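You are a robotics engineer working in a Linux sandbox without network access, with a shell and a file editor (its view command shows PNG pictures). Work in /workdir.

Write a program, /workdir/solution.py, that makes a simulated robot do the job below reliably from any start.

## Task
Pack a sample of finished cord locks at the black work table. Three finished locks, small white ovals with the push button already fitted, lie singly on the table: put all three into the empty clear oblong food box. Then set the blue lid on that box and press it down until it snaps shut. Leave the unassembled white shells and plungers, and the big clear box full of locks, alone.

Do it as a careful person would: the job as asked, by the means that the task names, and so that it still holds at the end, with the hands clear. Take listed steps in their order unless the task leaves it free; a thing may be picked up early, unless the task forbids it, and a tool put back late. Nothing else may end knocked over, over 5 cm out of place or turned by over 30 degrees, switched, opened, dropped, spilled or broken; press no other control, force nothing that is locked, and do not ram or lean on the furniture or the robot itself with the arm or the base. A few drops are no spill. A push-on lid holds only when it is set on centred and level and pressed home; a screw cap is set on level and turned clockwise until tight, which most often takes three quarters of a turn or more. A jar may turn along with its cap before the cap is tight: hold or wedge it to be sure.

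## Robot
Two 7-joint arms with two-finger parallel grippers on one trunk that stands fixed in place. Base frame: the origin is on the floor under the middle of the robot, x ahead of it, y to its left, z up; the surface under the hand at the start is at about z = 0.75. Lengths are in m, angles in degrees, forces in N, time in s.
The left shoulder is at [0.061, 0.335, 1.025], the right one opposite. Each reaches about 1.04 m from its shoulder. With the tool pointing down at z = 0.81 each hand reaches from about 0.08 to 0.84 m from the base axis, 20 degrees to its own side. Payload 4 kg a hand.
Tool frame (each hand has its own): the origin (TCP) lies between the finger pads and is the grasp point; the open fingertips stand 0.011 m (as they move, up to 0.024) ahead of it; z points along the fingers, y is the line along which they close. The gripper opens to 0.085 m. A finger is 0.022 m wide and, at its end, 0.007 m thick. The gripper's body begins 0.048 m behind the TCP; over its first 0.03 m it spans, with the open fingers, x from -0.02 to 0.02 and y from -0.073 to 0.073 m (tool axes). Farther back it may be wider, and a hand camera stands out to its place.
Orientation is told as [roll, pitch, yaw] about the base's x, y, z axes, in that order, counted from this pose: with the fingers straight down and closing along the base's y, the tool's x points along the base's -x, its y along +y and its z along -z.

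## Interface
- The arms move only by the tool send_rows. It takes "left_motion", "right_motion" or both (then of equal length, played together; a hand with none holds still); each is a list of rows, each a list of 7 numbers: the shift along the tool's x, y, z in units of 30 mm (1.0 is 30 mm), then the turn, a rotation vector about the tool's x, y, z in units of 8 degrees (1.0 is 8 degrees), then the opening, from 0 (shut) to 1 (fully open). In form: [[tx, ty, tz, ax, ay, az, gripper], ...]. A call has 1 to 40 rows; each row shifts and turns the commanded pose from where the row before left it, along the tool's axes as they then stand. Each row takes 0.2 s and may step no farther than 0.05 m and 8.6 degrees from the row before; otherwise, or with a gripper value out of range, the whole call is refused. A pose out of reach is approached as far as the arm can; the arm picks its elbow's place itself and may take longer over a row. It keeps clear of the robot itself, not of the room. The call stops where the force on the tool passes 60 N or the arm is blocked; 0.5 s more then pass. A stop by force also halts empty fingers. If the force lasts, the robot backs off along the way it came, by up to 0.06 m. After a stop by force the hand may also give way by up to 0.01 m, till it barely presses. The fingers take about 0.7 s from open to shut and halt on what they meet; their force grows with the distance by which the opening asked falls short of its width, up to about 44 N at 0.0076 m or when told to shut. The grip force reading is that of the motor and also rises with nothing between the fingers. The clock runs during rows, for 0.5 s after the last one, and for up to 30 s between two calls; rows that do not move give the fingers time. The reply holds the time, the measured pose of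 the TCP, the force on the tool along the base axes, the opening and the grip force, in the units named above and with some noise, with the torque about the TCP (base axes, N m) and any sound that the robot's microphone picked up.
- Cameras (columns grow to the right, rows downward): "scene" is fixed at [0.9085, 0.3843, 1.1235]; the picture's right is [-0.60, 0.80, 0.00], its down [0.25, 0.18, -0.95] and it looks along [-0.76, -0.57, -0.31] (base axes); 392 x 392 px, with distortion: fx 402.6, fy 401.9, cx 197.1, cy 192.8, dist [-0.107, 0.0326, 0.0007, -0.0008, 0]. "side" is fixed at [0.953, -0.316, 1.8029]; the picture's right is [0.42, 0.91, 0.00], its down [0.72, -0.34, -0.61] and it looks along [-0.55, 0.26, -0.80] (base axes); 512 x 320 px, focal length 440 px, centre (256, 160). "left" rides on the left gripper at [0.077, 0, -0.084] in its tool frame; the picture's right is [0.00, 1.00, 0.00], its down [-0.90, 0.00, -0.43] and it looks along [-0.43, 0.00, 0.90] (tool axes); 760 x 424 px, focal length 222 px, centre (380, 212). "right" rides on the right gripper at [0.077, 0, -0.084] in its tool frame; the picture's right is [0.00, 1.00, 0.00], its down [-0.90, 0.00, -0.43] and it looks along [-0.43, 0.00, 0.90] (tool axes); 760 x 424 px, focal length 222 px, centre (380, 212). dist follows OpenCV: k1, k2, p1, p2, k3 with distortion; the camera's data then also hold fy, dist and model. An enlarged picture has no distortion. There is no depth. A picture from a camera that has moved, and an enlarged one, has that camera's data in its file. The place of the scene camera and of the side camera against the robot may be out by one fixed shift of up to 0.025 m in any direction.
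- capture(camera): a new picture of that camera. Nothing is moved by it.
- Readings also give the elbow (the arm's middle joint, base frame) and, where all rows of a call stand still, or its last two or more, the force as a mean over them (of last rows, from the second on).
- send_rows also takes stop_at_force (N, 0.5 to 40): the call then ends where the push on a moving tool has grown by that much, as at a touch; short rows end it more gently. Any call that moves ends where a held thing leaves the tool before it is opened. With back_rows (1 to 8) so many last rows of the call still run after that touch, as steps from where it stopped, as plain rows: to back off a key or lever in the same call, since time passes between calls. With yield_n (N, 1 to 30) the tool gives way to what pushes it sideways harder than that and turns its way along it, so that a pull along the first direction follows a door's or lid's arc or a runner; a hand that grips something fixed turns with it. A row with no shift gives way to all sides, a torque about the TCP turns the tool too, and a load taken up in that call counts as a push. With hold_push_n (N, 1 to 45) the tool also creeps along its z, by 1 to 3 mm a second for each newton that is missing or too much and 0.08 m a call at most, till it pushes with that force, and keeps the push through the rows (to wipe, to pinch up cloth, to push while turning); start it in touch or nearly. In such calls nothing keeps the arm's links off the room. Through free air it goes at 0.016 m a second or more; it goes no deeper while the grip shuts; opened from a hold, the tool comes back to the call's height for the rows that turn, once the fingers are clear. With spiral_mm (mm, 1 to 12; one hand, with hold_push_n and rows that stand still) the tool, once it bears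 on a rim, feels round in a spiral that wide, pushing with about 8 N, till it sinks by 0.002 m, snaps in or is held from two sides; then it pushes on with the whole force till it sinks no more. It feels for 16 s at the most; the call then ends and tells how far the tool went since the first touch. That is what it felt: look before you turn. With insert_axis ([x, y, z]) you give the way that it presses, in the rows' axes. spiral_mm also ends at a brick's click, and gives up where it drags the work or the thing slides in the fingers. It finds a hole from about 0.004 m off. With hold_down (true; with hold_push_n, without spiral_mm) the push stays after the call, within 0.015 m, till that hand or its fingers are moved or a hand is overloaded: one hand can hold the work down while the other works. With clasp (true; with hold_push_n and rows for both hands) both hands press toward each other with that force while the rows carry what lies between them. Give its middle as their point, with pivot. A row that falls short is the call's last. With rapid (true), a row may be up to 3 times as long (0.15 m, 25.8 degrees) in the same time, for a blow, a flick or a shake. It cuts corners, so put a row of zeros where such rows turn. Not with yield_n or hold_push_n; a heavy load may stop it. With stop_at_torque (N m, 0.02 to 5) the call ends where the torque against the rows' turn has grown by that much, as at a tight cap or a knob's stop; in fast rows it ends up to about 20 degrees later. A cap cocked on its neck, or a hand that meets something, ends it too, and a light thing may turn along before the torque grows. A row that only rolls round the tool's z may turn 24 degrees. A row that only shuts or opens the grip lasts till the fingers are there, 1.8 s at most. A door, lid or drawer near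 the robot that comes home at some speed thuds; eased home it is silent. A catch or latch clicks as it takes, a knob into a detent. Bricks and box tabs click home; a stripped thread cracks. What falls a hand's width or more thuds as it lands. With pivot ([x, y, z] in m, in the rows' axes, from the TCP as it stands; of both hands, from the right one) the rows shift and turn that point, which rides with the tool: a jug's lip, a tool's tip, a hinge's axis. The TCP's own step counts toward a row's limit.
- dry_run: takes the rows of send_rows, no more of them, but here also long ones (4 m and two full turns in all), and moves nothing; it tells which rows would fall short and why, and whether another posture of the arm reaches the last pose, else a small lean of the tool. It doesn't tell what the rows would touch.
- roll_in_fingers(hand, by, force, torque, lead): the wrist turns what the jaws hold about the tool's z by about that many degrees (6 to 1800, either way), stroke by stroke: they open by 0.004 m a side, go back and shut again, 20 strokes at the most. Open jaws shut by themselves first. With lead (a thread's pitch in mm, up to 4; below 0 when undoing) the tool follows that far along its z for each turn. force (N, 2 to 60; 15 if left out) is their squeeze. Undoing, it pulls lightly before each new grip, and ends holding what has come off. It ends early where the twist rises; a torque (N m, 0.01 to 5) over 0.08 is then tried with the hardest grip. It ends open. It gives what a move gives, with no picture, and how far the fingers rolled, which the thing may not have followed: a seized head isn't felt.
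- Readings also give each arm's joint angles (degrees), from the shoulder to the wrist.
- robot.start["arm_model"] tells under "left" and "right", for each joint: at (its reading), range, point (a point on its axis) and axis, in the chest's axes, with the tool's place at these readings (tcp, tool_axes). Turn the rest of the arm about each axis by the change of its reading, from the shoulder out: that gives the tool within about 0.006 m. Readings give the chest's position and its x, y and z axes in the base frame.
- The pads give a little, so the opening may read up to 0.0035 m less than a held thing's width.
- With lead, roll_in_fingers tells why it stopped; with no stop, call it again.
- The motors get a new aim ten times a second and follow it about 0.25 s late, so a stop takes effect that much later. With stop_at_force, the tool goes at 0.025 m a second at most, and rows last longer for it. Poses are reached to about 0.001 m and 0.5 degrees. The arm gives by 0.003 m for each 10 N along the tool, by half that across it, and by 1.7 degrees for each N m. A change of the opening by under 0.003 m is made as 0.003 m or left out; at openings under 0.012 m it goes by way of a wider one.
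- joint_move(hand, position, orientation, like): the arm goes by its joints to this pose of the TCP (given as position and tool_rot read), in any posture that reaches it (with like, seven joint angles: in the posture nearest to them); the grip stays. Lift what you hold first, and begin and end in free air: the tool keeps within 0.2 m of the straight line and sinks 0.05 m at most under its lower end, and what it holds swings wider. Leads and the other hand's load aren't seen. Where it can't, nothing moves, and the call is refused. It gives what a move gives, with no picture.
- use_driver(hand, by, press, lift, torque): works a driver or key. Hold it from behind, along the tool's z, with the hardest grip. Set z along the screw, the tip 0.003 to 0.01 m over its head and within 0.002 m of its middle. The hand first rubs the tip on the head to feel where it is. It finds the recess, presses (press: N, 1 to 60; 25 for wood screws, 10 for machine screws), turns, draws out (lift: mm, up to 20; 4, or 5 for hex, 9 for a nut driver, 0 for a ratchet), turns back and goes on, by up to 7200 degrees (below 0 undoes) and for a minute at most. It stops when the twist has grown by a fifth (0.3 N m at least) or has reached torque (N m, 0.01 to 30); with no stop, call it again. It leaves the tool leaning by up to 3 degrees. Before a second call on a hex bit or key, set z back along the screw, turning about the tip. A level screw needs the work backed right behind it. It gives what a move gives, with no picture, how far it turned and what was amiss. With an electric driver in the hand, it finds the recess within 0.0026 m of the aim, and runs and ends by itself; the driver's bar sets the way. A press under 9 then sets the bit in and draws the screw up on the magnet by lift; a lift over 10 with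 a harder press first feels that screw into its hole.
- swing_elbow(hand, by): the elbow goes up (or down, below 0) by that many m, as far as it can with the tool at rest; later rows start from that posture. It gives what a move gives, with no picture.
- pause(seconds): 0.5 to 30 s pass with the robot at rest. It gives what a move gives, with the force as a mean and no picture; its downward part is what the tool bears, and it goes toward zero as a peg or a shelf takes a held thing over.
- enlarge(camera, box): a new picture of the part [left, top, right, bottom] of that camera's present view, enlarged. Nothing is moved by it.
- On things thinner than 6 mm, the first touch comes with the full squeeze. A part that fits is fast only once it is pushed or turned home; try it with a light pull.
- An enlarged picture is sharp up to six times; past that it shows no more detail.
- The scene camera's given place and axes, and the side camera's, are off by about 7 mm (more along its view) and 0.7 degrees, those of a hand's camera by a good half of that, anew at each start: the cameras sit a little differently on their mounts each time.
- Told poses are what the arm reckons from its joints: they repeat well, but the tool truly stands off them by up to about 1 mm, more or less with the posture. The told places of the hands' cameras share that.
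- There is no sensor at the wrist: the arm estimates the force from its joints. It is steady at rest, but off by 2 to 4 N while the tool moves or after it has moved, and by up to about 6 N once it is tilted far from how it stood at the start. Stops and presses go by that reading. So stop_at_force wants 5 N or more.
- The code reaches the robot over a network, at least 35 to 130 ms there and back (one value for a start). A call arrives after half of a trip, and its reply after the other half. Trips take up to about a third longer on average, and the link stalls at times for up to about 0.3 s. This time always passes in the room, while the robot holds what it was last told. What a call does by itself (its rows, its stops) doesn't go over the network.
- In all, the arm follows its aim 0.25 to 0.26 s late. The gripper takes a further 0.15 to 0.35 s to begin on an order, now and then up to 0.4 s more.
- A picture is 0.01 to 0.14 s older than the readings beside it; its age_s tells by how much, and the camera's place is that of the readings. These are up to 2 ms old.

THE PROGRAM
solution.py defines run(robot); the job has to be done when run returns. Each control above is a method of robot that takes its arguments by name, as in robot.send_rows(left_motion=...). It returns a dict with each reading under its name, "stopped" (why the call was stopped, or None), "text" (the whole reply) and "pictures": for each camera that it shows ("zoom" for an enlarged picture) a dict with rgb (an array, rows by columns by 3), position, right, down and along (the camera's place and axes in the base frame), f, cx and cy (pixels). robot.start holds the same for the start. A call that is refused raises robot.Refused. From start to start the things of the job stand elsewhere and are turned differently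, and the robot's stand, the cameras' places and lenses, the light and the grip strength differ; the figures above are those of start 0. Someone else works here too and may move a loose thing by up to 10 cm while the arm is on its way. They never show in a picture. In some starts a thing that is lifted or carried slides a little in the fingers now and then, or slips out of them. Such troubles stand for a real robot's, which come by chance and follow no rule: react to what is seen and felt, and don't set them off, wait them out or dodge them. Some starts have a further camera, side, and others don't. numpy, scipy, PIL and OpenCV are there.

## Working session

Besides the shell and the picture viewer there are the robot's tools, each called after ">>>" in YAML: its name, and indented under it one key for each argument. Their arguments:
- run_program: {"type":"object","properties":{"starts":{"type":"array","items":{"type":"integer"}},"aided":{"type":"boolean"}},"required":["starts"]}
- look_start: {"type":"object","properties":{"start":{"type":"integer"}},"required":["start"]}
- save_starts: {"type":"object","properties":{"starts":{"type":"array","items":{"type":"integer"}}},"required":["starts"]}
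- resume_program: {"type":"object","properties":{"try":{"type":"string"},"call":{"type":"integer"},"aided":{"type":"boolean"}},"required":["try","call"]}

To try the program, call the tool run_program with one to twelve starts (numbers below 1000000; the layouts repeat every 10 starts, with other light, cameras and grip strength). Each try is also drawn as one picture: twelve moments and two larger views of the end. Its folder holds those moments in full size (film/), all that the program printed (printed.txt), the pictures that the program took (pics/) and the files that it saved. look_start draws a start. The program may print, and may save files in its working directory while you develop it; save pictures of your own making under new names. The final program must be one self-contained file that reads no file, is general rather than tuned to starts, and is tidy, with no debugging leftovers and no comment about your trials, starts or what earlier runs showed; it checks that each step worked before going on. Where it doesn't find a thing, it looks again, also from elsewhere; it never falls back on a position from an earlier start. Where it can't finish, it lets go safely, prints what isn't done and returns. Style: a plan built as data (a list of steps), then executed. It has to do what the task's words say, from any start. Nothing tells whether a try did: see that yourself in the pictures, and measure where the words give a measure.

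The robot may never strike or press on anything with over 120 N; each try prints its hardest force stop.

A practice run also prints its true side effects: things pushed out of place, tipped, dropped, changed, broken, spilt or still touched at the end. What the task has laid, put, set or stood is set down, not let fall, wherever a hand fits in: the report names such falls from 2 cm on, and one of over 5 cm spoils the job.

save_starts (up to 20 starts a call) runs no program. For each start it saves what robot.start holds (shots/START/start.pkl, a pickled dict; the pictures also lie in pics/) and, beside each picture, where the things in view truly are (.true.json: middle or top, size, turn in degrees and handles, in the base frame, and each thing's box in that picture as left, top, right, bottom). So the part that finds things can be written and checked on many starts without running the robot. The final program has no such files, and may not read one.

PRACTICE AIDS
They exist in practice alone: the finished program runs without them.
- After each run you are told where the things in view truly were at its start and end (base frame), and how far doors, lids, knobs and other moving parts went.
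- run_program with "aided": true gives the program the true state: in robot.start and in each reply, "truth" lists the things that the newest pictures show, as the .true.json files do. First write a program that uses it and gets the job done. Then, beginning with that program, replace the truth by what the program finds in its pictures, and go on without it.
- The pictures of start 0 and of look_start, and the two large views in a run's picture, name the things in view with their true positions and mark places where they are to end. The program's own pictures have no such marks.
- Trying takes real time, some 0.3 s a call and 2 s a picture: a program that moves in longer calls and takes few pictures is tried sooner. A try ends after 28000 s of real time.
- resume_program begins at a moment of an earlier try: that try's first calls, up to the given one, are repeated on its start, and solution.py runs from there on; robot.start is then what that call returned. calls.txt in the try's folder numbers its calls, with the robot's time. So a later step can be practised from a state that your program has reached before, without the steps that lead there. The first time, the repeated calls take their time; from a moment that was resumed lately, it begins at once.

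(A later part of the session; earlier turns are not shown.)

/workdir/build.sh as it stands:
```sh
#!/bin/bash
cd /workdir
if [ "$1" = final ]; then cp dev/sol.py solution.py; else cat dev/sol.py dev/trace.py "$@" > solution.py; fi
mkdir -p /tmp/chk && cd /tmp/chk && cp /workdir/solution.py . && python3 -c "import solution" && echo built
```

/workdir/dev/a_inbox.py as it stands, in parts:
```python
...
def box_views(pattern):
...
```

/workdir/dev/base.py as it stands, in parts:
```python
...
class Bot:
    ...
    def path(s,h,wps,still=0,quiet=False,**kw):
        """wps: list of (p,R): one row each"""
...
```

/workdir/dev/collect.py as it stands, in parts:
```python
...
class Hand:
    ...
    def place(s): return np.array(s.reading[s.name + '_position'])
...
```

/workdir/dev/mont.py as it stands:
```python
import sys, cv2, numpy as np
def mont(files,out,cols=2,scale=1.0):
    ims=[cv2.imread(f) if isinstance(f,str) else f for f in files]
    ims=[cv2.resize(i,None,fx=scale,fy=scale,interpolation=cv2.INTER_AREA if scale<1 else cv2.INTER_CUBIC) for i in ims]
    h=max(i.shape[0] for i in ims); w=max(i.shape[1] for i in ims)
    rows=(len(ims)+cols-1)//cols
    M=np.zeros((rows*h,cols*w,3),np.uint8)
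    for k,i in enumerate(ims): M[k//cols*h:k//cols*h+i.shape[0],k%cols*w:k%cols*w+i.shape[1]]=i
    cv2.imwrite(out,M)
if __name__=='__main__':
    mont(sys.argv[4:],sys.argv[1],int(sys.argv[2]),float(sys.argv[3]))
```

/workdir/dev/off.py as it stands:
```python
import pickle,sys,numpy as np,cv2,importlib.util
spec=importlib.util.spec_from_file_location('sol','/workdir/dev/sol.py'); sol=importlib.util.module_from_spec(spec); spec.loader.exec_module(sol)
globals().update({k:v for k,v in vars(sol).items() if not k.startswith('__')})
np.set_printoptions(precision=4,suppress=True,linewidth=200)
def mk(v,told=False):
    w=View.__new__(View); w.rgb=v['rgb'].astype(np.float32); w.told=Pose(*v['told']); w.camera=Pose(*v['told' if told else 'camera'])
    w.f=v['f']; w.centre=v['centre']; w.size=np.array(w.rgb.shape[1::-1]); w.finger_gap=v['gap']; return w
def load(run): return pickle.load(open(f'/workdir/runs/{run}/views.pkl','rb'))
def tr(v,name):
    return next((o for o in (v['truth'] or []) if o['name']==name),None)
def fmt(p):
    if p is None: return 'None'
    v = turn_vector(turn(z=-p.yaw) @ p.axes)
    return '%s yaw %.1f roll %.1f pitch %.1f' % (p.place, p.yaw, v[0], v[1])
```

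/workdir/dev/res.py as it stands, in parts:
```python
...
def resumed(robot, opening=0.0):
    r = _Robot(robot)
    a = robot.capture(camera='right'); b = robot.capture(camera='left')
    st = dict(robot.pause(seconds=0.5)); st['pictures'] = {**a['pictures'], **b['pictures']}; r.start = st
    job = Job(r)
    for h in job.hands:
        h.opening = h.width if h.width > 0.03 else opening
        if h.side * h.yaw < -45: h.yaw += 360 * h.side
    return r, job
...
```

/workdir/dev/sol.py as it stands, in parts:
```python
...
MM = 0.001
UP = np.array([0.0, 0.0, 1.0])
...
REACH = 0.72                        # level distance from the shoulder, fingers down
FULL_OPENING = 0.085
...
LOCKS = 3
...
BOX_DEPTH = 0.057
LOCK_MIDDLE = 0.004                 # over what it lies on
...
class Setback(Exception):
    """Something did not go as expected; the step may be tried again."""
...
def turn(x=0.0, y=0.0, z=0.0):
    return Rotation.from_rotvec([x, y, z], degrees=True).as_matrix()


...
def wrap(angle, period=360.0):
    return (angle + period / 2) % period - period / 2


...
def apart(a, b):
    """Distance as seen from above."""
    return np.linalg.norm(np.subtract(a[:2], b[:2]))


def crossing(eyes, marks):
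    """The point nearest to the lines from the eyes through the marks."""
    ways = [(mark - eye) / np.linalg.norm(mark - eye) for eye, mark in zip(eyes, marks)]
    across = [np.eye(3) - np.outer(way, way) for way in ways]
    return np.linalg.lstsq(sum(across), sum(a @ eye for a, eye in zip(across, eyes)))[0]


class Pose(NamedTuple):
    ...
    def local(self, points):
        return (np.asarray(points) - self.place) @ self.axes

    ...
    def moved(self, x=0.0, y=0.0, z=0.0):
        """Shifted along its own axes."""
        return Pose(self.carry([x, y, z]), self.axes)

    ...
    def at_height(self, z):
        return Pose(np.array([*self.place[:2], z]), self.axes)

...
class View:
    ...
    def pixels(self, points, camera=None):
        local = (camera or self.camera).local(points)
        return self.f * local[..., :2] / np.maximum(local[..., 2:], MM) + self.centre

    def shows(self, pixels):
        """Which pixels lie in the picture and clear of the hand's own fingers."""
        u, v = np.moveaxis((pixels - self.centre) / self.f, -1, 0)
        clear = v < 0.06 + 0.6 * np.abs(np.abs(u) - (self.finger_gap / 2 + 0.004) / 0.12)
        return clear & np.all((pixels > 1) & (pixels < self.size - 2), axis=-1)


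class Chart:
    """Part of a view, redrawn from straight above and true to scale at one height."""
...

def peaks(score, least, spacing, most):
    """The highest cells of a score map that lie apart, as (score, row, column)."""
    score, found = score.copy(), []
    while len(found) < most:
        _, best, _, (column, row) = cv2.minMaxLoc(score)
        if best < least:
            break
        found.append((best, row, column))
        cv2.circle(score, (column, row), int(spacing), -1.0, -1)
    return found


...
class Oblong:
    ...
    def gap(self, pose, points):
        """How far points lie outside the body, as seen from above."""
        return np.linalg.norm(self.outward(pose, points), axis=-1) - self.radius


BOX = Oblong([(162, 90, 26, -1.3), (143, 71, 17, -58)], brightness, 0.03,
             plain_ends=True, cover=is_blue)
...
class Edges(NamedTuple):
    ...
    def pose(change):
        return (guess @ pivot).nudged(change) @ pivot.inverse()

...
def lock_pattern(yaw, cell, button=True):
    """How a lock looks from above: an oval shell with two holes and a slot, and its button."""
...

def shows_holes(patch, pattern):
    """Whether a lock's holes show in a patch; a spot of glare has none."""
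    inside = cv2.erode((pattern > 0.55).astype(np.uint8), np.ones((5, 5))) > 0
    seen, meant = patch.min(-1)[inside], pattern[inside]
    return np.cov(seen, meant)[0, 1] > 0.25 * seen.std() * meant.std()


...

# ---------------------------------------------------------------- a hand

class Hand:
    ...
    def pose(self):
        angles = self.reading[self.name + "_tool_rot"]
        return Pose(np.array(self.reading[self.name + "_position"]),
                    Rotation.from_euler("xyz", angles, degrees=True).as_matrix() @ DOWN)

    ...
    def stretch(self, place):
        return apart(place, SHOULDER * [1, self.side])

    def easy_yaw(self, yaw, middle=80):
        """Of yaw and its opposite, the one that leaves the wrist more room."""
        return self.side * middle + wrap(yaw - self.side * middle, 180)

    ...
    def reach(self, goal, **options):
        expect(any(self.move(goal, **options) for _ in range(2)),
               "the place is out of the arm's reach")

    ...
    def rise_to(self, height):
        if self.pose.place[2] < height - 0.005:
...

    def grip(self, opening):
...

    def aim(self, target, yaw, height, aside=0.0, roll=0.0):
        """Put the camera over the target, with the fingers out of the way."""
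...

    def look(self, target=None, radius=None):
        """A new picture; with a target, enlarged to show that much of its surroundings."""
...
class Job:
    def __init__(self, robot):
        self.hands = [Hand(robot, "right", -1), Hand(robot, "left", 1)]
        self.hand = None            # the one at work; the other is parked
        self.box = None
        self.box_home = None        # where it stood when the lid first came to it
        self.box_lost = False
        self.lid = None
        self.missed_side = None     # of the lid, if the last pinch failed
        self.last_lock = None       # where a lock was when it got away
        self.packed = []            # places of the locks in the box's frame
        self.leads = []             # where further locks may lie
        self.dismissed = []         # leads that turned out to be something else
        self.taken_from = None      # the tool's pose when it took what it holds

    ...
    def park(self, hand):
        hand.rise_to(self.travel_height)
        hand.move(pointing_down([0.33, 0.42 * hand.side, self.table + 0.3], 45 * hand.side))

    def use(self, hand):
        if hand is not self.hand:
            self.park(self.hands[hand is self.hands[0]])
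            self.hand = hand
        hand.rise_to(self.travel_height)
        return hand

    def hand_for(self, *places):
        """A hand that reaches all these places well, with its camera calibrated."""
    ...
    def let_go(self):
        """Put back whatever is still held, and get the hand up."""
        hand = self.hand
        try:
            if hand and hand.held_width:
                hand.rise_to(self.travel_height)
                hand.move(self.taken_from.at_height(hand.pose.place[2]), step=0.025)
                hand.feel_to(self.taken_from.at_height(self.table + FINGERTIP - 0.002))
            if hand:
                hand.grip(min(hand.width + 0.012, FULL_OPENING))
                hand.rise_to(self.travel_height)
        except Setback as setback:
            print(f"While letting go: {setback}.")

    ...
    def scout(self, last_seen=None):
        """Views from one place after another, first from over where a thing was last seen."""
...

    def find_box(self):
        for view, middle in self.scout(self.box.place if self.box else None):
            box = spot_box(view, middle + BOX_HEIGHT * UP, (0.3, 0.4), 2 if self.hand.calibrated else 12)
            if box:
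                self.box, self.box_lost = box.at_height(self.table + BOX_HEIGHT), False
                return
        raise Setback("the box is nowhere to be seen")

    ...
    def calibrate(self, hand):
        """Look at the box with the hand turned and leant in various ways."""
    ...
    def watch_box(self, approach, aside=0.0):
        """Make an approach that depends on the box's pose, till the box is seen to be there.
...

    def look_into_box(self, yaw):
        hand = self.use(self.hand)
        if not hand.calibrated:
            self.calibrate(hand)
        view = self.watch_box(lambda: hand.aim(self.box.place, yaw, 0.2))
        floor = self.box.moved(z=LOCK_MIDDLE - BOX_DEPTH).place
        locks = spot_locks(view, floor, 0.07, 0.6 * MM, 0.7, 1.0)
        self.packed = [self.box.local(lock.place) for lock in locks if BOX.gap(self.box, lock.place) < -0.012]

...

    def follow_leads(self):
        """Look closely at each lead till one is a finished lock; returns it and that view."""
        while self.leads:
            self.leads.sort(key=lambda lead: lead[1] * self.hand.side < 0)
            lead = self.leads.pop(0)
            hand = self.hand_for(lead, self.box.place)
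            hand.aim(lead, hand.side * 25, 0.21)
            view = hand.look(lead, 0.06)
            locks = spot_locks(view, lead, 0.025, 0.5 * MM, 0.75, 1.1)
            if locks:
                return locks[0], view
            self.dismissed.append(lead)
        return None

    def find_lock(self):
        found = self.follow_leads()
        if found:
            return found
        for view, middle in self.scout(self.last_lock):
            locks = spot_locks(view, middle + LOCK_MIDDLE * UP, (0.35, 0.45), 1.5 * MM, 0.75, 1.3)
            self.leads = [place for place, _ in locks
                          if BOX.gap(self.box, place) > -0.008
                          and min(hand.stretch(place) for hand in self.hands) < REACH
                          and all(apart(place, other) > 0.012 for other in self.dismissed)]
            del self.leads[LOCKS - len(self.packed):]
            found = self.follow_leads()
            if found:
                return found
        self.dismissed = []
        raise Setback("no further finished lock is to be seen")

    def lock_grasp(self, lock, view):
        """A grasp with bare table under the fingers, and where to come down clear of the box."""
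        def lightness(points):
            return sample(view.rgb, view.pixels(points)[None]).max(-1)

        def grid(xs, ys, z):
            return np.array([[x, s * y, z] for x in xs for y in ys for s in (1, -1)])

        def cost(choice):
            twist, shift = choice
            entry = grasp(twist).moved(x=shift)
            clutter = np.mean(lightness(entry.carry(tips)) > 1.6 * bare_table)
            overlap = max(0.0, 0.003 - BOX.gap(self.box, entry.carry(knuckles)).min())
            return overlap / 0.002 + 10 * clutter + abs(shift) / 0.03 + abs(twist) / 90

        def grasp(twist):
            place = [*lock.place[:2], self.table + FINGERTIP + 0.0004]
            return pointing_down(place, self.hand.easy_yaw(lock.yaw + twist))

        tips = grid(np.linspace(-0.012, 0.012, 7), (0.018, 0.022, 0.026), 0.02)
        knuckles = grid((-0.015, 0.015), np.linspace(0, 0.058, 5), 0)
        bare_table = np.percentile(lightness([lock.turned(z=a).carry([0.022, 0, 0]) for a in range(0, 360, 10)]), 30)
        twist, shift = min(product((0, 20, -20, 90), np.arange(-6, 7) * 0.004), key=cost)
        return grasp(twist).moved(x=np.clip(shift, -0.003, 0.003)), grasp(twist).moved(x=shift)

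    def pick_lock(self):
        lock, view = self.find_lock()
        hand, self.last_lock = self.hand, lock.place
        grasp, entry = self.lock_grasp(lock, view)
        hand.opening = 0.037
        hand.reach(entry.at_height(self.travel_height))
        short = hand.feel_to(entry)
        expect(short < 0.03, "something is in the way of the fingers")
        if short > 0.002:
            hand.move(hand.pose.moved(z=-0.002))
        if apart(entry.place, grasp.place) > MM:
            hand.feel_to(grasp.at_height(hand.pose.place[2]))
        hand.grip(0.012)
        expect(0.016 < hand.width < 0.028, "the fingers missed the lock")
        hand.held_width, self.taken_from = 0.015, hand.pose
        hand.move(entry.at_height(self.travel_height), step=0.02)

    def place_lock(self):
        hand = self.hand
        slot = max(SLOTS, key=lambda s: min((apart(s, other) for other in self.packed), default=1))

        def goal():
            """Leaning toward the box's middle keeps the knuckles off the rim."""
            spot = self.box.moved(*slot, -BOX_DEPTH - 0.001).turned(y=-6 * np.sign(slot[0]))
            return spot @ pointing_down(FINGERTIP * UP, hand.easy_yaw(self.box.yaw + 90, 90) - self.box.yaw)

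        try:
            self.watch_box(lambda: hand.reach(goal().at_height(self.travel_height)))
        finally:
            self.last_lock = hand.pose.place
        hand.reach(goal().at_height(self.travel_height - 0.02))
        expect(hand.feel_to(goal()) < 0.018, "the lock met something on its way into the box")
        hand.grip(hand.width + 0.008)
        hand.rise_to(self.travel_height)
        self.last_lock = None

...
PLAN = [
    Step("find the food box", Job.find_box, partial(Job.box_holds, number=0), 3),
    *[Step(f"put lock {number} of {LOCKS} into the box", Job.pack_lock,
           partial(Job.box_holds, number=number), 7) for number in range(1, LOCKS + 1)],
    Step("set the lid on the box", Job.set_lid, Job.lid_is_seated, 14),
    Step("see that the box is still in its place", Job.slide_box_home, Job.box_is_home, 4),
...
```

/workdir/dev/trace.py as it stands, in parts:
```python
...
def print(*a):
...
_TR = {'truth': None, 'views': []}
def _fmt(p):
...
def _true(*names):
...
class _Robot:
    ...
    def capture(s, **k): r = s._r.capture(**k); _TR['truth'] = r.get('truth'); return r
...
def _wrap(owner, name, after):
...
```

View /workdir/dbg/a.png

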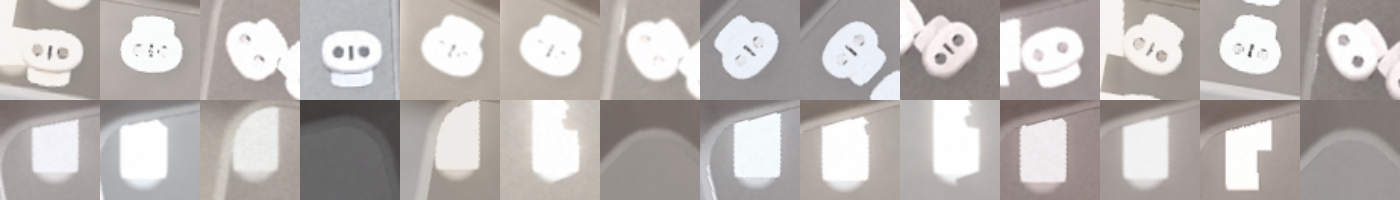

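```bash
cd /workdir; python3 - <<'EOF'
s=open('dev/sol.py').read()
a=s.index('def shows_holes'); b=s.index('# ---------------------------------------------------------------- a hand')
s=s[:a]+'''def match_lock(chart, pattern):
    """How well the pattern fits at each cell.

    From afar a lock has to lie by itself. Close up it may touch other things, but then its
    holes count too, which a spot of glare lacks.
    """
    white, body = chart.rgb.min(-1), (pattern > 0.25).astype(np.uint8)
    if chart.cell > MM:
        return likeness(white, pattern, np.ones_like(body))
    return (2 * likeness(white, pattern, cv2.dilate(body, disk(7)))
            + likeness(white, pattern, cv2.erode(body, disk(7)))) / 3


def spot_locks(view, middle, half, close):
    """Poses of white things that look more like a finished lock than a bare shell, best first."""
    cell, step, least, contrast = (0.6 * MM, 6, 0.6, 1.0) if close else (1.5 * MM, 10, 0.75, 1.3)
    chart = Chart(view, middle, np.add(half, 0.02), cell)
    yaws = np.arange(0, 360, step)
    patterns = [lock_pattern(yaw, cell) for yaw in yaws]
    scores = np.array([match_lock(chart, pattern) for pattern in patterns])
    bare = np.max([match_lock(chart, lock_pattern(yaw, cell, False)) for yaw in range(0, 180, 10)], 0)
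    bare = cv2.dilate(bare, disk(0.008 / cell))
    shown = cv2.erode(chart.shown.astype(np.uint8), disk(0.024 / cell), borderValue=0)
    locks = []
    for score, row, column in peaks(scores.max(0) * shown, least, 0.014 / cell, 12):
        best = scores[:, row, column].argmax()
        patch = cv2.getRectSubPix(chart.rgb, patterns[best].shape, (column, row))
        body = np.median(patch[patterns[best] > 0.9], axis=0)
        ground = np.median(patch[patterns[best] < 0.1], axis=0)
        if score > bare[row, column] and body.min() > max(0.7 * body.max(), contrast * ground.min()):
            locks.append(Pose(chart.points[row, column], turn(z=yaws[best])))
    return locks


'''+s[b:]
s=s.replace('''def peaks(score''','''def disk(size):
    return cv2.getStructuringElement(cv2.MORPH_ELLIPSE, (int(size) | 1,) * 2)


def likeness(image, pattern, mask):
    """Their normalised correlation under the mask, with the pattern centred on each pixel."""
    weight = (mask / mask.sum()).astype(np.float32)
    kernel = weight * (pattern - np.sum(weight * pattern))
    spread = np.abs(cv2.filter2D(image ** 2, -1, weight) - cv2.filter2D(image, -1, weight) ** 2)
    return cv2.filter2D(image, -1, kernel) / np.sqrt((spread + 1) * np.sum(kernel * pattern))


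def peaks(score''')
s=s.replace('spot_locks(view, floor, 0.07, 0.6 * MM, 0.7, 1.0)','spot_locks(view, floor, 0.07, close=True)')
s=s.replace('spot_locks(view, lead, 0.025, 0.5 * MM, 0.75, 1.1)','spot_locks(view, lead, 0.025, close=True)')
s=s.replace('(0.35, 0.45), 1.5 * MM, 0.75, 1.3)','(0.35, 0.45), close=False)')
open('dev/sol.py','w').write(s)
EOF
cat > dev/a_all.py <<'EOF'
import sys,time; sys.path.insert(0,'dev')
from a_inbox import *
from multiprocessing import Pool
cv2.setNumThreads(1)
def inbox(a):
    run,i,v,box,true=a; t0=time.process_time()
    w=mk(v); floor=box.moved(z=LOCK_MIDDLE-BOX_DEPTH).place
    locks=[k for k in spot_locks(w,floor,0.07,True) if BOX.gap(box,k.place)<-0.012]
    miss=[t for t in true if not any(apart(k.place,t)<0.006 for k in locks)]
    return run,i,len(locks),len(true),len(miss),time.process_time()-t0
def table(a):
    run,i,v,t=a; t0=time.process_time()
    k=spot_locks(mk(v),np.array(t['centre'])+[0.004,0.003,0],0.025,True)
    return run,i,len(k),(apart(k[0].place,t['centre']) if k else 9),(wrap(k[0].yaw-t['yaw']+90,180) if k else 99),time.process_time()-t0
def coarse(a):
    run,i,v=a; t0=time.process_time(); w=mk(v); cam=w.camera.place
    ks=spot_locks(w,np.array([cam[0]+0.1,cam[1],0.754]),(0.35,0.45),False)
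    b=tr(v,'lidded box'); box=b and Pose(np.array(b['centre']),turn(z=b['yaw']))
    true=[o['centre'] for o in v['truth'] if o['name']=='finished cord lock']
    vis=[t for t in true if w.shows(w.pixels(np.array(t))) and apart(t,cam)<0.4 and t[2]<0.756]
    return run,i,len(vis),[t for t in vis if not any(apart(k.place,t)<0.012 for k in ks)],[(n,np.round(k.place[:2],2).tolist()) for n,k in enumerate(ks) if not any(apart(k.place,t)<0.015 for t in true)],time.process_time()-t0
if __name__=='__main__':
    with Pool(8) as p:
        r=p.map(inbox,[a for a in box_views('0*') if not(a[0].startswith('027_start3') and a[1]>45)])
        print('in box',len(r),np.mean([x[5] for x in r]),[x[:5] for x in r if x[4] or x[2]!=x[3]])
        A=[];C=[]
        for d in sorted(glob.glob('runs/02[3-9]*/views.pkl')):
            run=d.split('/')[1]
            for i,v in enumerate(load(run)[:45]):
                cam=Pose(*v['camera'])
                for t in v['truth'] or []:
                    if t['name']=='finished cord lock' and v['f']>500 and apart(t['centre'],cam.place)<0.04 and t['centre'][2]<0.756: A.append((run,i,v,t))
                if v['f']<250 and cam.place[2]>1.08 and v['truth']: C.append((run,i,v))
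        r=p.map(table,A); print('table',len(r),np.mean([x[5] for x in r]),np.percentile([x[3] for x in r],[50,90,100]),np.percentile([abs(x[4]) for x in r],[50,90,100]),[x[:5] for x in r if x[2]!=1])
        r=p.map(coarse,C); print('coarse',len(r),np.mean([x[5] for x in r]),sum(x[2] for x in r))
        for x in r:
            if x[3] or x[4]: print(x[:5])
EOF
nproc; python3 dev/a_all.py
```

```text
2Traceback (most recent call last):
  File "/workdir/dev/a_all.py", line 24, in <module>
    r=p.map(inbox,[a for a in box_views('0*') if not(a[0].startswith('027_start3') and a[1]>45)])
    return self._map_async(func, iterable, mapstar, chunksize).get()
           ~~~~~~~~~~~~~~~~~~~~~~~~~~~~~~~~~~~~~~~~~~~~~~~~~~~~~~~^^
    raise self._value
    put(task)
    ~~~^^^^^^
    self._send_bytes(_ForkingPickler.dumps(obj))
                     ~~~~~~~~~~~~~~~~~~~~~^^^^^
    cls(buf, protocol).dump(obj)
    ~~~~~~~~~~~~~~~~~~~~~~~^^^^^
_pickle.PicklingError: Can't pickle <class 'sol.Pose'>: it's not the same object as sol.Pose
```

```bash
cd /workdir; sed -i "s/; spec.loader.exec_module(sol)/; sys.modules['sol']=sol; spec.loader.exec_module(sol)/" dev/off.py; sed -i 's/Pool(8)/Pool(2)/' dev/a_all.py; time python3 dev/a_all.py 2>&1 | cut -c1-250 | tail -40
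```

```text
in box 186 1.6237094874462359 []
table 90 0.7187306847888888 [0.0007 0.0018 0.0302] [ 0.  2. 76.] [('027_start35', 25, 2, np.float64(0.02251754871206051), np.float64(-20.000000000000014)), ('027_start37', 20, 2, np.float64(0.0007211102550927338), np.float64(-3.0000000000000284)), ('
coarse 153 2.303954555967321 231
('027_start30', 19, 0, [], [(0, [0.68, -0.42])])
('027_start30', 30, 0, [], [(1, [0.43, -0.06])])
('027_start30', 38, 0, [], [(1, [0.42, -0.06])])
('027_start32', 0, 3, [[0.63, 0.13, 0.754]], [])
('027_start34', 41, 0, [], [(2, [0.43, -0.07])])
('027_start36', 26, 0, [], [(0, [0.37, 0.29]), (1, [0.6, 0.28])])
('027_start37', 19, 2, [[0.342, -0.103, 0.754]], [(2, [0.68, -0.36])])
('027_start37', 22, 2, [[0.342, -0.103, 0.754]], [])
('027_start37', 23, 2, [[0.342, -0.103, 0.754]], [])
('028_start40', 0, 3, [[0.58, 0.03, 0.754]], [])
('028_start45', 28, 0, [], [(0, [0.73, -0.36])])
('028_start45', 36, 0, [], [(0, [0.73, -0.36])])
('028_start47', 28, 0, [], [(2, [0.43, -0.07])])
real	6m17.708s
user	11m58.451s
sys	0m2.844s
```

```bash
cd /workdir; cat > dev/a_stray.py <<'EOF'
import sys,time; sys.path.insert(0,'dev')
from a_inbox import *
def spot_strays(view, middle, half):
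    chart = Chart(view, middle, half, MM)
    white = cv2.morphologyEx(chart.rgb.min(-1).astype(np.uint8), cv2.MORPH_OPEN, disk(5))
    strays = []
    for level in range(240, 40, -8):
        for outline in cv2.findContours((white > level).astype(np.uint8), cv2.RETR_LIST, cv2.CHAIN_APPROX_SIMPLE)[0]:
            (column, row), size, yaw = cv2.minAreaRect(outline)
            cell = int(row), int(column)
            patch = cv2.getRectSubPix(white, (41, 41), (column, row))
            place = chart.points[cell]
            if (19 < max(size) < 28 and min(size) < 23 and chart.shown[cell] and white[cell] > level > RATIO * np.median(patch)
                    and all(apart(place, other[0].place) > 0.015 for other in strays)):
                strays.append((Pose(place, turn(z=yaw + 90 * (size[0] > size[1]))), size, level, np.median(patch), patch))
    return strays
RATIO=float(sys.argv[1])
if __name__=='__main__':
  ims=[]
  for run,p,i0 in (('027_start30',(0.456,-0.056,0.76),17),('027_start34',(0.392,-0.147,0.76),11)):
    for i,v in list(enumerate(load(run)))[i0:i0+26]:
        w=mk(v); p=np.array(p)
        if not w.shows(w.pixels(p)) or apart(w.camera.place,p)>0.2: continue
        st=spot_strays(w,p,0.13); true=[o['centre'] for o in v['truth'] if o['name']=='finished cord lock']
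        hit=[s for s in st if apart(s[0].place,p)<0.012]
        fl=[s for s in st if not any(apart(s[0].place,t)<0.015 for t in true)]
        print(run,i,int(w.f),np.round(w.camera.place,2),[(np.round((s[0].place-p)[:2]*1000).tolist(),round(s[0].yaw),np.round(s[1]).tolist(),s[2],int(s[3])) for s in hit],'F',[(np.round(s[0].place[:2],2).tolist(),np.round(s[1]).tolist(),s[2],int(s[3])) for s in fl])
        ims+=[cv2.cvtColor(s[4],cv2.COLOR_GRAY2BGR) for s in fl]
  mont(ims[:36],'dbg/a.png',12,2)
EOF
python3 dev/a_stray.py 1.2 | cut -c1-260
```

```text
027_start30 17 408 [ 0.37 -0.11  1.02] [([1.0, -3.0], 38, [9.0, 19.0], 176, 126)] F []
027_start30 18 406 [ 0.4  -0.1   1.02] [([-1.0, -2.0], 40, [10.0, 21.0], 176, 132)] F []
027_start30 19 222 [ 0.44 -0.07  1.1 ] [([2.0, -1.0], 180, [23.0, 15.0], 136, 90)] F []
027_start30 20 222 [ 0.48 -0.07  1.1 ] [([-3.0, -3.0], 43, [11.0, 23.0], 168, 103)] F []
027_start30 22 320 [ 0.38 -0.03  0.95] [([1.0, -3.0], 19, [12.0, 25.0], 160, 132)] F [([0.48, -0.08], [5.0, 24.0], 160, 115), ([0.49, -0.11], [5.0, 27.0], 152, 116)]
027_start30 23 397 [ 0.38 -0.07  1.01] [([0.0, -3.0], 29, [11.0, 24.0], 168, 136)] F [([0.48, -0.09], [5.0, 27.0], 152, 113)]
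027_start30 24 222 [ 0.33 -0.11  1.09] [([1.0, -2.0], 27, [11.0, 22.0], 184, 131)] F [([0.39, -0.14], [22.0, 4.0], 160, 88), ([0.48, -0.08], [5.0, 26.0], 144, 110)]
027_start30 25 222 [ 0.53 -0.08  1.09] [([-1.0, -5.0], 48, [11.0, 20.0], 176, 120)] F [([0.57, -0.17], [24.0, 15.0], 216, 175), ([0.41, -0.13], [22.0, 5.0], 136, 75)]
027_start30 27 222 [0.31 0.   1.09] [([1.0, -4.0], 19, [12.0, 25.0], 152, 116)] F [([0.46, -0.15], [22.0, 5.0], 136, 93)]
027_start30 30 222 [0.53 0.08 1.1 ] [([-4.0, -5.0], 32, [10.0, 20.0], 176, 122)] F [([0.43, -0.06], [6.0, 22.0], 232, 111)]
027_start30 34 703 [ 0.43 -0.08  0.98] [([1.0, -1.0], 27, [15.0, 21.0], 176, 127)] F []
027_start30 35 406 [ 0.36 -0.1   1.02] [([1.0, -3.0], 34, [10.0, 19.0], 168, 121)] F []
027_start30 36 406 [ 0.39 -0.11  1.02] [([0.0, -2.0], 39, [10.0, 19.0], 184, 133)] F [([0.33, -0.11], [27.0, 11.0], 240, 193), ([0.48, 0.05], [24.0, 7.0], 112, 80)]
027_start30 38 222 [0.53 0.08 1.1 ] [] F [([0.43, -0.07], [7.0, 24.0], 232, 115)]
027_start30 42 703 [ 0.43 -0.08  0.98] [([1.0, 0.0], 27, [15.0, 22.0], 176, 131)] F []
027_start34 11 392 [ 0.4  -0.03  1.01] [([-2.0, -6.0], 167, [19.0, 7.0], 240, 86)] F [([0.26, -0.17], [2.0, 22.0], 184, 85)]
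027_start34 12 392 [ 0.44 -0.02  1.01] [([-4.0, -7.0], 163, [19.0, 7.0], 200, 67)] F [([0.5, -0.11], [19.0, 7.0], 136, 77)]
027_start34 13 422 [ 0.45 -0.04  1.06] [([-4.0, 1.0], 166, [20.0, 8.0], 240, 98)] F [([0.37, -0.04], [27.0, 20.0], 240, 178), ([0.38, -0.08], [4.0, 25.0], 184, 107)]
027_start34 15 371 [ 0.43 -0.07  1.01] [] F [([0.46, -0.1], [4.0, 20.0], 176, 96)]
027_start34 16 426 [ 0.4  -0.05  1.06] [([-1.0, -7.0], 169, [21.0, 7.0], 240, 97)] F []
027_start34 18 401 [ 0.44 -0.05  1.01] [([-4.0, -5.0], 167, [20.0, 7.0], 240, 91)] F [([0.38, -0.05], [24.0, 17.0], 240, 151), ([0.39, -0.09], [4.0, 20.0], 184, 101)]
027_start34 19 401 [ 0.42 -0.06  1.01] [] F [([0.36, -0.07], [4.0, 27.0], 176, 99), ([0.43, -0.09], [4.0, 25.0], 168, 91)]
027_start34 25 673 [ 0.33 -0.15  0.97] [([1.0, -3.0], 164, [21.0, 6.0], 232, 80)] F []
027_start34 33 222 [ 0.33 -0.11  1.08] [([0.0, -3.0], 166, [22.0, 7.0], 240, 97)] F [([0.51, -0.09], [23.0, 6.0], 200, 120)]
027_start34 34 222 [ 0.53 -0.08  1.08] [([-4.0, -2.0], 156, [22.0, 11.0], 224, 82)] F [([0.43, -0.07], [16.0, 20.0], 240, 136), ([0.44, -0.09], [5.0, 22.0], 176, 90), ([0.41, -0.09], [5.0, 26.0], 160, 91)]
027_start34 36 222 [0.31 0.   1.09] [([1.0, -6.0], 166, [19.0, 7.0], 208, 80)] F [([0.51, -0.11], [21.0, 8.0], 160, 98)]
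```

```bash
cd /workdir; python3 - <<'EOF'
s=open('dev/sol.py').read()
def rep(a,b):
    global s
    assert s.count(a)==1,(s.count(a),a)
    s=s.replace(a,b)
def between(a,b,new):
    global s
    i=s.index(a); j=s.index(b,i); s=s[:i]+new+s[j:]
rep('''# ---------------------------------------------------------------- a hand
''','''def spot_blobs(view, middle, half):
    """Poses of light things as long as a lock, whatever their outline; y is their long way."""
    chart = Chart(view, middle, half, MM)
    white = cv2.morphologyEx(chart.rgb.min(-1), cv2.MORPH_OPEN, disk(5)).astype(np.uint8)
    ground, blobs = cv2.medianBlur(white, 41), []
    for level in range(240, 40, -8):
        light = (white > level).astype(np.uint8)
        for outline in cv2.findContours(light, cv2.RETR_LIST, cv2.CHAIN_APPROX_SIMPLE)[0]:
            (column, row), (a, b), yaw = cv2.minAreaRect(outline)
            cell = int(row), int(column)
            if (19 < max(a, b) < 28 and 5.5 < min(a, b) < 24 and chart.shown[cell]
                    and white[cell] > level > 1.2 * ground[cell]
                    and not among(chart.points[cell], [blob.place for blob in blobs])):
                blobs.append(Pose(chart.points[cell], turn(z=yaw + 90 * (a > b))))
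    return blobs


# ---------------------------------------------------------------- a hand
''')
rep('''def crossing(eyes''','''def among(place, others):
    return any(apart(place, other) < 0.01 for other in others)


def crossing(eyes''')
rep('''        self.last_lock = None       # where a lock was when it got away
''','''        self.losses = []            # where the hand was when a lock got away
        self.none_lie_flat = False  # a missing lock may lean or stand on edge
''')
between('    def look_into_box(self, yaw):','    def follow_leads(self):','''    def in_box(self, place):
        return BOX.gap(self.box, place) < -0.01

    def note_packed(self, locks):
        for lock in locks:
            if self.in_box(lock.place) and not among(self.box.local(lock.place), self.packed):
                self.packed.append(self.box.local(lock.place))

    def look_into_box(self, yaw):
        hand = self.use(self.hand)
        if not hand.calibrated:
            self.calibrate(hand)
        view = self.watch_box(lambda: hand.aim(self.box.place, yaw, 0.2))
        floor = self.box.moved(z=LOCK_MIDDLE - BOX_DEPTH).place
        self.note_packed(spot_locks(view, floor, 0.07, close=True))

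    def box_holds(self, number):
        """Whether that many locks show in the box; glare may hide one from one side."""
        first, self.packed = self.hand.yaw, []
        for yaw in (first, first + 90):
            try:
                self.look_into_box(self.hand.easy_yaw(yaw, 110))
            except Setback:
                self.find_box()
                self.look_into_box(self.hand.easy_yaw(yaw, 110))
            if len(self.packed) >= number:
                return True
        if self.none_lie_flat:
            self.note_packed(self.find_blobs(self.box.place)[0])
        return len(self.packed) >= number

    def find_blobs(self, place):
        """Light things near there that, unlike glare, stay put in three views; and the last view."""
        hand = self.hand_for(place, self.box.place)
        middle, seen = np.array([*place[:2], self.table + 0.014]), []
        for aside in (0.06, -0.06, 0):
            hand.aim(middle, hand.side * 25, 0.27, aside)
            view = hand.look(middle, 0.13)
            blobs = spot_blobs(view, middle, 0.14)
            seen.append([blob.place for blob in blobs])
        return [blob for blob in blobs if all(among(blob.place, places) for places in seen)], view

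''')
between('    def find_lock(self):','    def lock_grasp(self','''    def find_lock(self):
        found = self.follow_leads()
        if found:
            return found
        for view, middle in self.scout(self.losses[-1] if self.losses else None):
            locks = spot_locks(view, middle + LOCK_MIDDLE * UP, (0.35, 0.45), close=False)
            self.leads = [place for place, _ in locks
                          if min(hand.stretch(place) for hand in self.hands) < REACH
                          and not self.in_box(place) and not among(place, self.dismissed)]
            del self.leads[LOCKS - len(self.packed):]
            found = self.follow_leads()
            if found:
                return found
        self.dismissed, self.none_lie_flat = [], bool(self.losses)
        for loss in reversed(self.losses):
            blobs, view = self.find_blobs(loss)
            blobs = [blob for blob in blobs if not self.in_box(blob.place)]
            if blobs:
                return min(blobs, key=lambda blob: apart(blob.place, loss)), view
        raise Setback("no further finished lock is to be seen")

''')
rep('''    def pick_lock(self):
        lock, view = self.find_lock()
        hand, self.last_lock = self.hand, lock.place
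        grasp''','''    def pick_lock(self, lock, view):
        hand = self.hand
        grasp''')
rep('''        try:
            self.watch_box(lambda: hand.reach(goal().at_height(self.travel_height)))
        finally:
            self.last_lock = hand.pose.place
''','''        self.watch_box(lambda: hand.reach(goal().at_height(self.travel_height)))
''')
rep('''        hand.rise_to(self.travel_height)
        self.last_lock = None

    def pack_lock(self):
        self.pick_lock()
        self.place_lock()
''','''        hand.rise_to(self.travel_height)

    def pack_lock(self):
        lock, view = self.find_lock()
        try:
            self.pick_lock(lock, view)
            self.place_lock()
        except Setback:
            self.losses.append(self.hand.pose.place)
            raise
''')
open('dev/sol.py','w').write(s)
EOF
cat >> dev/trace.py <<'EOF'
_wrap(Job, 'find_blobs', lambda r, j, p: print('   blobs near', p, [_fmt(b) for b in r[0]], _true('finished cord lock')))
EOF
grep -n "DROPPED\|^Step" -A1 runs/027_start30/trace.txt | cut -c1-150; grep -n "DROPPED\|^Step" -A1 runs/027_start34/trace.txt | cut -c1-150; sed -n 55,64p runs/027_start30/calls.txt | tr '\n' ';'; sed -n 33,42p runs/027_start34/calls.txt| tr '\n' ';'
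```

```text
1:Step: find the food box.
2-    t3.0 l n12 [0.3297, 0.4198, 1.0507] [0.0, -0.3, 44.9] F [0.2, 0.0, -0.6] w 0.0853   
--
18:Step: put lock 1 of 3 into the box.
19-    t34.5 r n26 [0.3981, -0.138, 1.0064] [0.2, 0.1, -20.0] F [-0.3, -1.6, -0.4] w 0.0853   
--
29:  DROPPED lock
30-    t51.6 r n3 [0.3631, -0.1838, 0.871] [-0.7, 1.5, -22.0] F [0.0, 0.0, -0.3] w 0.0117   
--
51:  DROPPED lock
52-    t79.2 r n3 [0.3677, -0.1083, 0.8716] [-6.1, -0.2, -80.7] F [-0.4, -0.2, -0.5] w 0.0117   
--
60:Step: put lock 2 of 3 into the box.
61-    t85.7 r n10 [0.3298, -0.4195, 1.0507] [-0.2, 0.3, -45.0] F [0.3, -0.8, -1.9] w 0.0237   
--
86:  DROPPED lock
87-    t120.8 l n3 [0.4637, -0.0533, 0.8719] [-3.4, -2.1, 63.8] F [0.5, 0.1, -0.7] w 0.0117   
--
123:Step: put lock 3 of 3 into the box.
124-    t176.6 r n11 [0.3992, -0.1382, 1.0067] [0.0, -0.1, -20.1] F [0.9, -1.9, 0.8] w 0.0853   
1:Step: find the food box.
2-    t2.4 l n9 [0.3298, 0.4198, 1.0499] [-0.1, 0.2, 44.9] F [0.6, 1.1, 0.5] w 0.0853   
--
18:Step: put lock 1 of 3 into the box.
19-    t24.7 r n6 [0.3988, -0.1381, 1.0067] [0.1, 0.1, -20.2] F [0.8, -0.1, -2.2] w 0.0853   
--
29:  DROPPED lock
30-    t42.6 r n3 [0.4195, -0.066, 0.8704] [3.7, -2.1, -76.0] F [0.6, -0.2, -1.3] w 0.0117   
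--
51:  DROPPED lock
52-    t69.2 r n3 [0.44, -0.1375, 0.8704] [0.7, -1.8, -30.2] F [0.8, -0.5, -0.7] w 0.0117   
--
82:  DROPPED lock
83-    t110.5 l n3 [0.5788, 0.0802, 0.8702] [0.0, 0.1, -0.1] F [0.0, 1.3, 0.3] w 0.0117   
--
117:Step: put lock 2 of 3 into the box.
118-    t154.2 l n10 [0.3987, 0.1375, 1.0049] [0.1, -0.3, 20.0] F [1.5, 0.2, 0.1] w 0.0853   
--
140:Step: put lock 3 of 3 into the box.
141-    t185.1 l n10 [0.3997, 0.1372, 1.0051] [0.3, -0.3, 20.2] F [-0.5, 1.4, 1.5] w 0.0853   
55 119.0 s send_rows;56 120.8 s send_rows;57 122.5 s send_rows;58 124.1 s send_rows;59 124.2 s enlarge;60 128.2 s send_rows;61 128.3 s enlarge;62 133.2 s send_rows;63 133.3 s capture;64 137.0 s send_rows;33 64.3 s send_rows;34 66.3 s send_rows;35 67.7 s send_rows;36 69.2 s send_rows;37 70.8 s send_rows;38 72.3 s send_rows;39 72.4 s enlarge;40 76.3 s send_rows;41 76.3 s enlarge;42 79.9 s send_rows;
```

```bash
cd /workdir; cat > dev/x2.py <<'EOF'

_run0 = _run
def run(robot):
    r, job = resumed(robot, 0.03)
    h = min(job.hands, key=lambda h: h.pose.place[2]); job.losses.append(h.pose.place)
    print('LOCKS', [(o['centre'], o['tilt']) for o in robot.capture(camera=h.name)['truth'] if o['name'] == 'finished cord lock'])
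    global Job
    keep = Job; PLAN[4:] = []
    Job = lambda robot: job
    try: _run0(r)
    finally: _pk.dump(_TR['views'], open('views.pkl', 'wb'))
EOF
./build.sh dev/res.py dev/x2.py
```

```text
built
```

>>> resume_program:
  try: "runs/027_start30"
  call: 57
  aided: true

```text
start 30: the program ran to its end; ended at 447 s after 131 calls; force stops 0; side effects: none; picture: runs/029_start30/film.png
truly, at the start (base frame, m): finished cord lock middle [0.58, 0.03, 0.754], turned 90.0 degrees; lidded box middle [0.381, -0.09, 0.78], turned -170.0 degrees; finished cord lock middle [0.44, -0.23, 0.754], turned 90.0 degrees; finished cord lock middle [0.36, -0.21, 0.754], turned 90.0 degrees; lid middle [0.46, 0.121, 0.763], turned 90.0 degrees; cord lock button middle [0.447, -0.23, 0.754], slid to -0.0 (shut 0.0, open 0.004); bench scale tare button middle [0.584, -0.185, 0.769], slid to -0.0 (shut 0.0, open 0.002); cord lock button middle [0.587, 0.03, 0.754], slid to -0.0 (shut 0.0, open 0.004); cord lock button middle [0.367, -0.21, 0.754], slid to -0.0 (shut 0.0, open 0.004); parts scoop middle [0.648, -0.262, 0.771], turned -180.0 degrees; spring stock bag middle [0.622, -0.445, 0.761]; bench scale middle [0.67, -0.13, 0.759], turned -90.0 degrees; work lamp middle [0.83, 0.011, 0.978], turned 0.0 degrees; shell stock bag middle [0.619, -0.551, 0.766]; clear cup middle [0.755, -0.465, 0.785], turned 90.0 degrees
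truly, at the end (base frame, m): finished cord lock middle [0.391, -0.08, 0.758], turned -153.0 degrees; lidded box middle [0.373, -0.091, 0.78], turned -170.0 degrees; finished cord lock middle [0.357, -0.089, 0.758], turned -5.0 degrees; finished cord lock middle [0.394, -0.104, 0.758], turned -168.0 degrees; spring stock bag middle [0.622, -0.445, 0.761]; shell stock bag middle [0.619, -0.551, 0.766]; cord lock button middle [0.395, -0.11, 0.758], slid to -0.0 (shut 0.0, open 0.004); lid middle [0.46, 0.121, 0.763], turned 90.0 degrees; cord lock button middle [0.356, -0.095, 0.758], slid to -0.0 (shut 0.0, open 0.004); bench scale tare button middle [0.584, -0.185, 0.769], slid to -0.0 (shut 0.0, open 0.002)
truly, parts that move: cord lock button slides from 0 (shut) to 4 (open) mm: -0 at the start, -0 to -0 on the way, -0 at the end; bench scale tare button slides from 0 (shut) to 2 (open) mm: -0 at the start, -0 to -0 on the way, -0 at the end; work lamp switch slides from 0 (shut) to 2 (open) mm: -0 at the start, -0 to -0 on the way, -0 at the end
LOCKS [([0.456, -0.056, 0.761], 137), ([0.371, -0.087, 0.758], 90), ([0.321, -0.209, 0.754], 90)]
  Setback: no further finished lock is to be seen.
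Done: the locks are in the box and its lid has snapped shut.
```

>>> resume_program:
  try: "runs/027_start34"
  call: 37
  aided: true

```text
start 34: the program crashed; ended at 72 s after 5 calls; force stops 0; side effects: none; picture: runs/030_start34/film.png
truly, at the start (base frame, m): finished cord lock middle [0.58, 0.08, 0.754], turned 90.0 degrees; lidded box middle [0.423, -0.042, 0.78], turned 165.0 degrees; finished cord lock middle [0.44, -0.18, 0.754], turned 90.0 degrees; finished cord lock middle [0.36, -0.16, 0.754], turned 90.0 degrees; cord lock button middle [0.447, -0.18, 0.754], slid to -0.0 (shut 0.0, open 0.004); lid middle [0.46, 0.171, 0.763], turned 90.0 degrees; cord lock button middle [0.367, -0.16, 0.754], slid to -0.0 (shut 0.0, open 0.004); bench scale tare button middle [0.584, -0.135, 0.769], slid to -0.0 (shut 0.0, open 0.002); spring stock bag middle [0.622, -0.395, 0.761]; parts scoop middle [0.648, -0.212, 0.771], turned -180.0 degrees; cord lock button middle [0.587, 0.08, 0.754], slid to -0.0 (shut 0.0, open 0.004); shell stock bag middle [0.619, -0.501, 0.766]; bench scale middle [0.67, -0.08, 0.759], turned -90.0 degrees; clear cup middle [0.755, -0.415, 0.785], turned 90.0 degrees
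truly, at the end (base frame, m): finished cord lock middle [0.58, 0.08, 0.754], turned 90.0 degrees; lidded box middle [0.423, -0.042, 0.78], turned 165.0 degrees; finished cord lock middle [0.392, -0.147, 0.763], turned 77.0 degrees; finished cord lock middle [0.35, -0.14, 0.754], turned -81.0 degrees; cord lock button middle [0.357, -0.139, 0.754], slid to -0.0 (shut 0.0, open 0.004); bench scale tare button middle [0.584, -0.135, 0.769], slid to -0.0 (shut 0.0, open 0.002); parts scoop middle [0.648, -0.212, 0.771], turned -180.0 degrees; bench scale middle [0.67, -0.08, 0.759], turned -90.0 degrees; cord lock button middle [0.587, 0.08, 0.754], slid to -0.0 (shut 0.0, open 0.004); lid middle [0.46, 0.171, 0.763], turned 90.0 degrees; purple cord bag middle [0.826, -0.267, 0.785]; shell stock bag middle [0.619, -0.501, 0.766]
truly, parts that move: cord lock button slides from 0 (shut) to 4 (open) mm: -0 at the start, -0 to -0 on the way, -0 at the end; bench scale tare button slides from 0 (shut) to 2 (open) mm: -0 at the start, -0 to -0 on the way, -0 at the end
LOCKS [([0.58, 0.08, 0.754], 90), ([0.392, -0.147, 0.763], 175), ([0.35, -0.14, 0.754], 90)]
  Setback: 1.0035294117647058 is not a number from 0 to 1.
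Traceback (most recent call last):
  File "solution.py", line 1193, in run
    try: _run0(r)
         ~~~~~^^^
  File "solution.py", line 1098, in run
    if attempt(robot, job, step.worked):
       ~~~~~~~^^^^^^^^^^^^^^^^^^^^^^^^^
  File "solution.py", line 1085, in attempt
    return action(job)
  File "solution.py", line 759, in box_holds
    first, self.packed = self.hand.yaw, []
                         ^^^^^^^^^^^^^
AttributeError: 'NoneType' object has no attribute 'yaw'
```

```bash
cd /workdir; grep -v "^     fit\|^    t" runs/029_start30/trace.txt | cut -c1-250 | tail -22; sed -i 's/h.opening = h.width if h.width > 0.03 else opening/h.opening = min(h.width, 0.085) if h.width > 0.03 else opening/' dev/res.py; python3 - <<'EOF'
s=open('dev/sol.py').read()
def rep(a,b):
    global s
    assert s.count(a)==1,(s.count(a),a)
    s=s.replace(a,b)
rep('''        self.hand = None            # the one at work; the other is parked
''','''        self.hand = self.hands[0]   # the one at work
        self.parked = None          # the one that is out of the way
''')
rep('''        if hand is not self.hand:
            self.park(self.hands[hand is self.hands[0]])
            self.hand = hand
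''','''        other = self.hands[hand is self.hands[0]]
        if other is not self.parked:
            self.park(other)
        self.hand, self.parked = hand, other
''')
rep('''            if hand and hand.held_width:''','''            if hand.held_width:''')
rep('''            if hand:
                hand.grip(min(hand.width + 0.012, FULL_OPENING))
                hand.rise_to(self.travel_height)
''','''            hand.grip(min(hand.width + 0.012, FULL_OPENING))
            hand.rise_to(self.travel_height)
''')
rep('''    def find_box(self):
''','''    def find_box(self):
        self.box_lost = True
''')
open('dev/sol.py','w').write(s)
EOF
./build.sh dev/res.py dev/x2.py
```

```text
   grip 0.032 -> 0.0325 0.1 [1.1, -3.5, 0.9]
   box [ 0.3816 -0.0914  0.8109] yaw 9.5 roll -0.0 pitch -0.0 [('lidded b', [0.381, -0.09, 0.78], -170.0, 0)]
   packed [[-0.011, 0.005, -0.053], [0.019, -0.016, -0.053]] [('finished', [0.456, -0.056, 0.761], 121.0, 136), ('finished', [0.369, -0.087, 0.758], -6.0, 90), ('finished', [0.402, -0.102, 0.758], -169.0, 90)]
Step: put lock 2 of 3 into the box.
   calib left [-0.384   3.9974 -9.6187] [ 0.1446 -0.0104 -0.305 ] box [ 0.3811 -0.0895  0.8116] yaw 9.4 roll -0.0 pitch -0.0 [('lidded b', [0.381, -0.09, 0.78], -170.0, 0)]
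   blobs near [ 0.4638 -0.0532  0.8721] ['[ 0.4578 -0.0562  0.7646] yaw 16.7 roll 0.0 pitch 0.0'] [('finished', [0.456, -0.056, 0.761], 121.0, 136), ('finished', [0.369, -0.087, 0.758], -6.0, 90), ('finished', [0.402, -0.102, 0.758], -169.0, 90)]
   lock [ 0.4578 -0.0562  0.7646] yaw 16.7 roll 0.0 pitch 0.0 grasp yaw 17 entry [0.0192 0.0057 0.011 ] [('finished', [0.456, -0.056, 0.761], 121.0, 136), ('finished', [0.369, -0.087, 0.758], -6.0, 90), ('finished', [0.402, -0.102, 0.758], -169.0, 90
   felt 0.4 mm short t 314.3 [ 0.4772 -0.0505  0.7753] [0.9, -1.3, 0.1]
   felt 0.9 mm short t 316.9 [ 0.4611 -0.0554  0.7761] [0.7, 0.2, -1.1]
   grip 0.012 -> 0.0231 35.7 [0.8, 0.1, -1.1]
   box [ 0.3728 -0.0912  0.8116] yaw 9.7 roll -0.0 pitch 0.0 [('lidded b', [0.373, -0.091, 0.78], -170.0, 0)]
   felt 4.0 mm short t 331.4 [ 0.3871 -0.0751  0.7819] [-0.1, -1.1, 0.1]
   grip 0.031 -> 0.0307 0.1 [-0.2, -0.9, -0.3]
   box [ 0.373  -0.0911  0.8116] yaw 9.9 roll 0.0 pitch 0.0 [('lidded b', [0.373, -0.091, 0.78], -170.0, 0)]
   packed [[0.021, 0.008, -0.053], [-0.015, 0.006, -0.053], [0.019, -0.016, -0.053]] [('finished', [0.391, -0.08, 0.758], -153.0, 90), ('finished', [0.357, -0.089, 0.758], -5.0, 90), ('finished', [0.394, -0.104, 0.758], -168.0, 90)]
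Step: put lock 3 of 3 into the box.
   blobs near [ 0.4638 -0.0532  0.8721] ['[ 0.3958 -0.1072  0.7646] yaw 5.7 roll 0.0 pitch 0.0'] [('finished', [0.391, -0.08, 0.758], -153.0, 90), ('finished', [0.357, -0.089, 0.758], -5.0, 90), ('finished', [0.394, -0.104, 0.758], -168.0, 90)]
  Setback: no further finished lock is to be seen.
   grip 0.085 -> 0.0853 0.1 [-0.9, -1.8, -1.7]
   box [ 0.3732 -0.0928  0.8114] yaw 10.0 roll 0.0 pitch 0.0 [('lidded b', [0.373, -0.091, 0.78], -170.0, 0)]
   packed [[0.021, 0.007, -0.053], [-0.015, 0.005, -0.053], [0.019, -0.016, -0.053]] [('finished', [0.391, -0.08, 0.758], -153.0, 90), ('finished', [0.357, -0.089, 0.758], -5.0, 90), ('finished', [0.394, -0.104, 0.758], -168.0, 90)]
Done: the locks are in the box and its lid has snapped shut.
built
```

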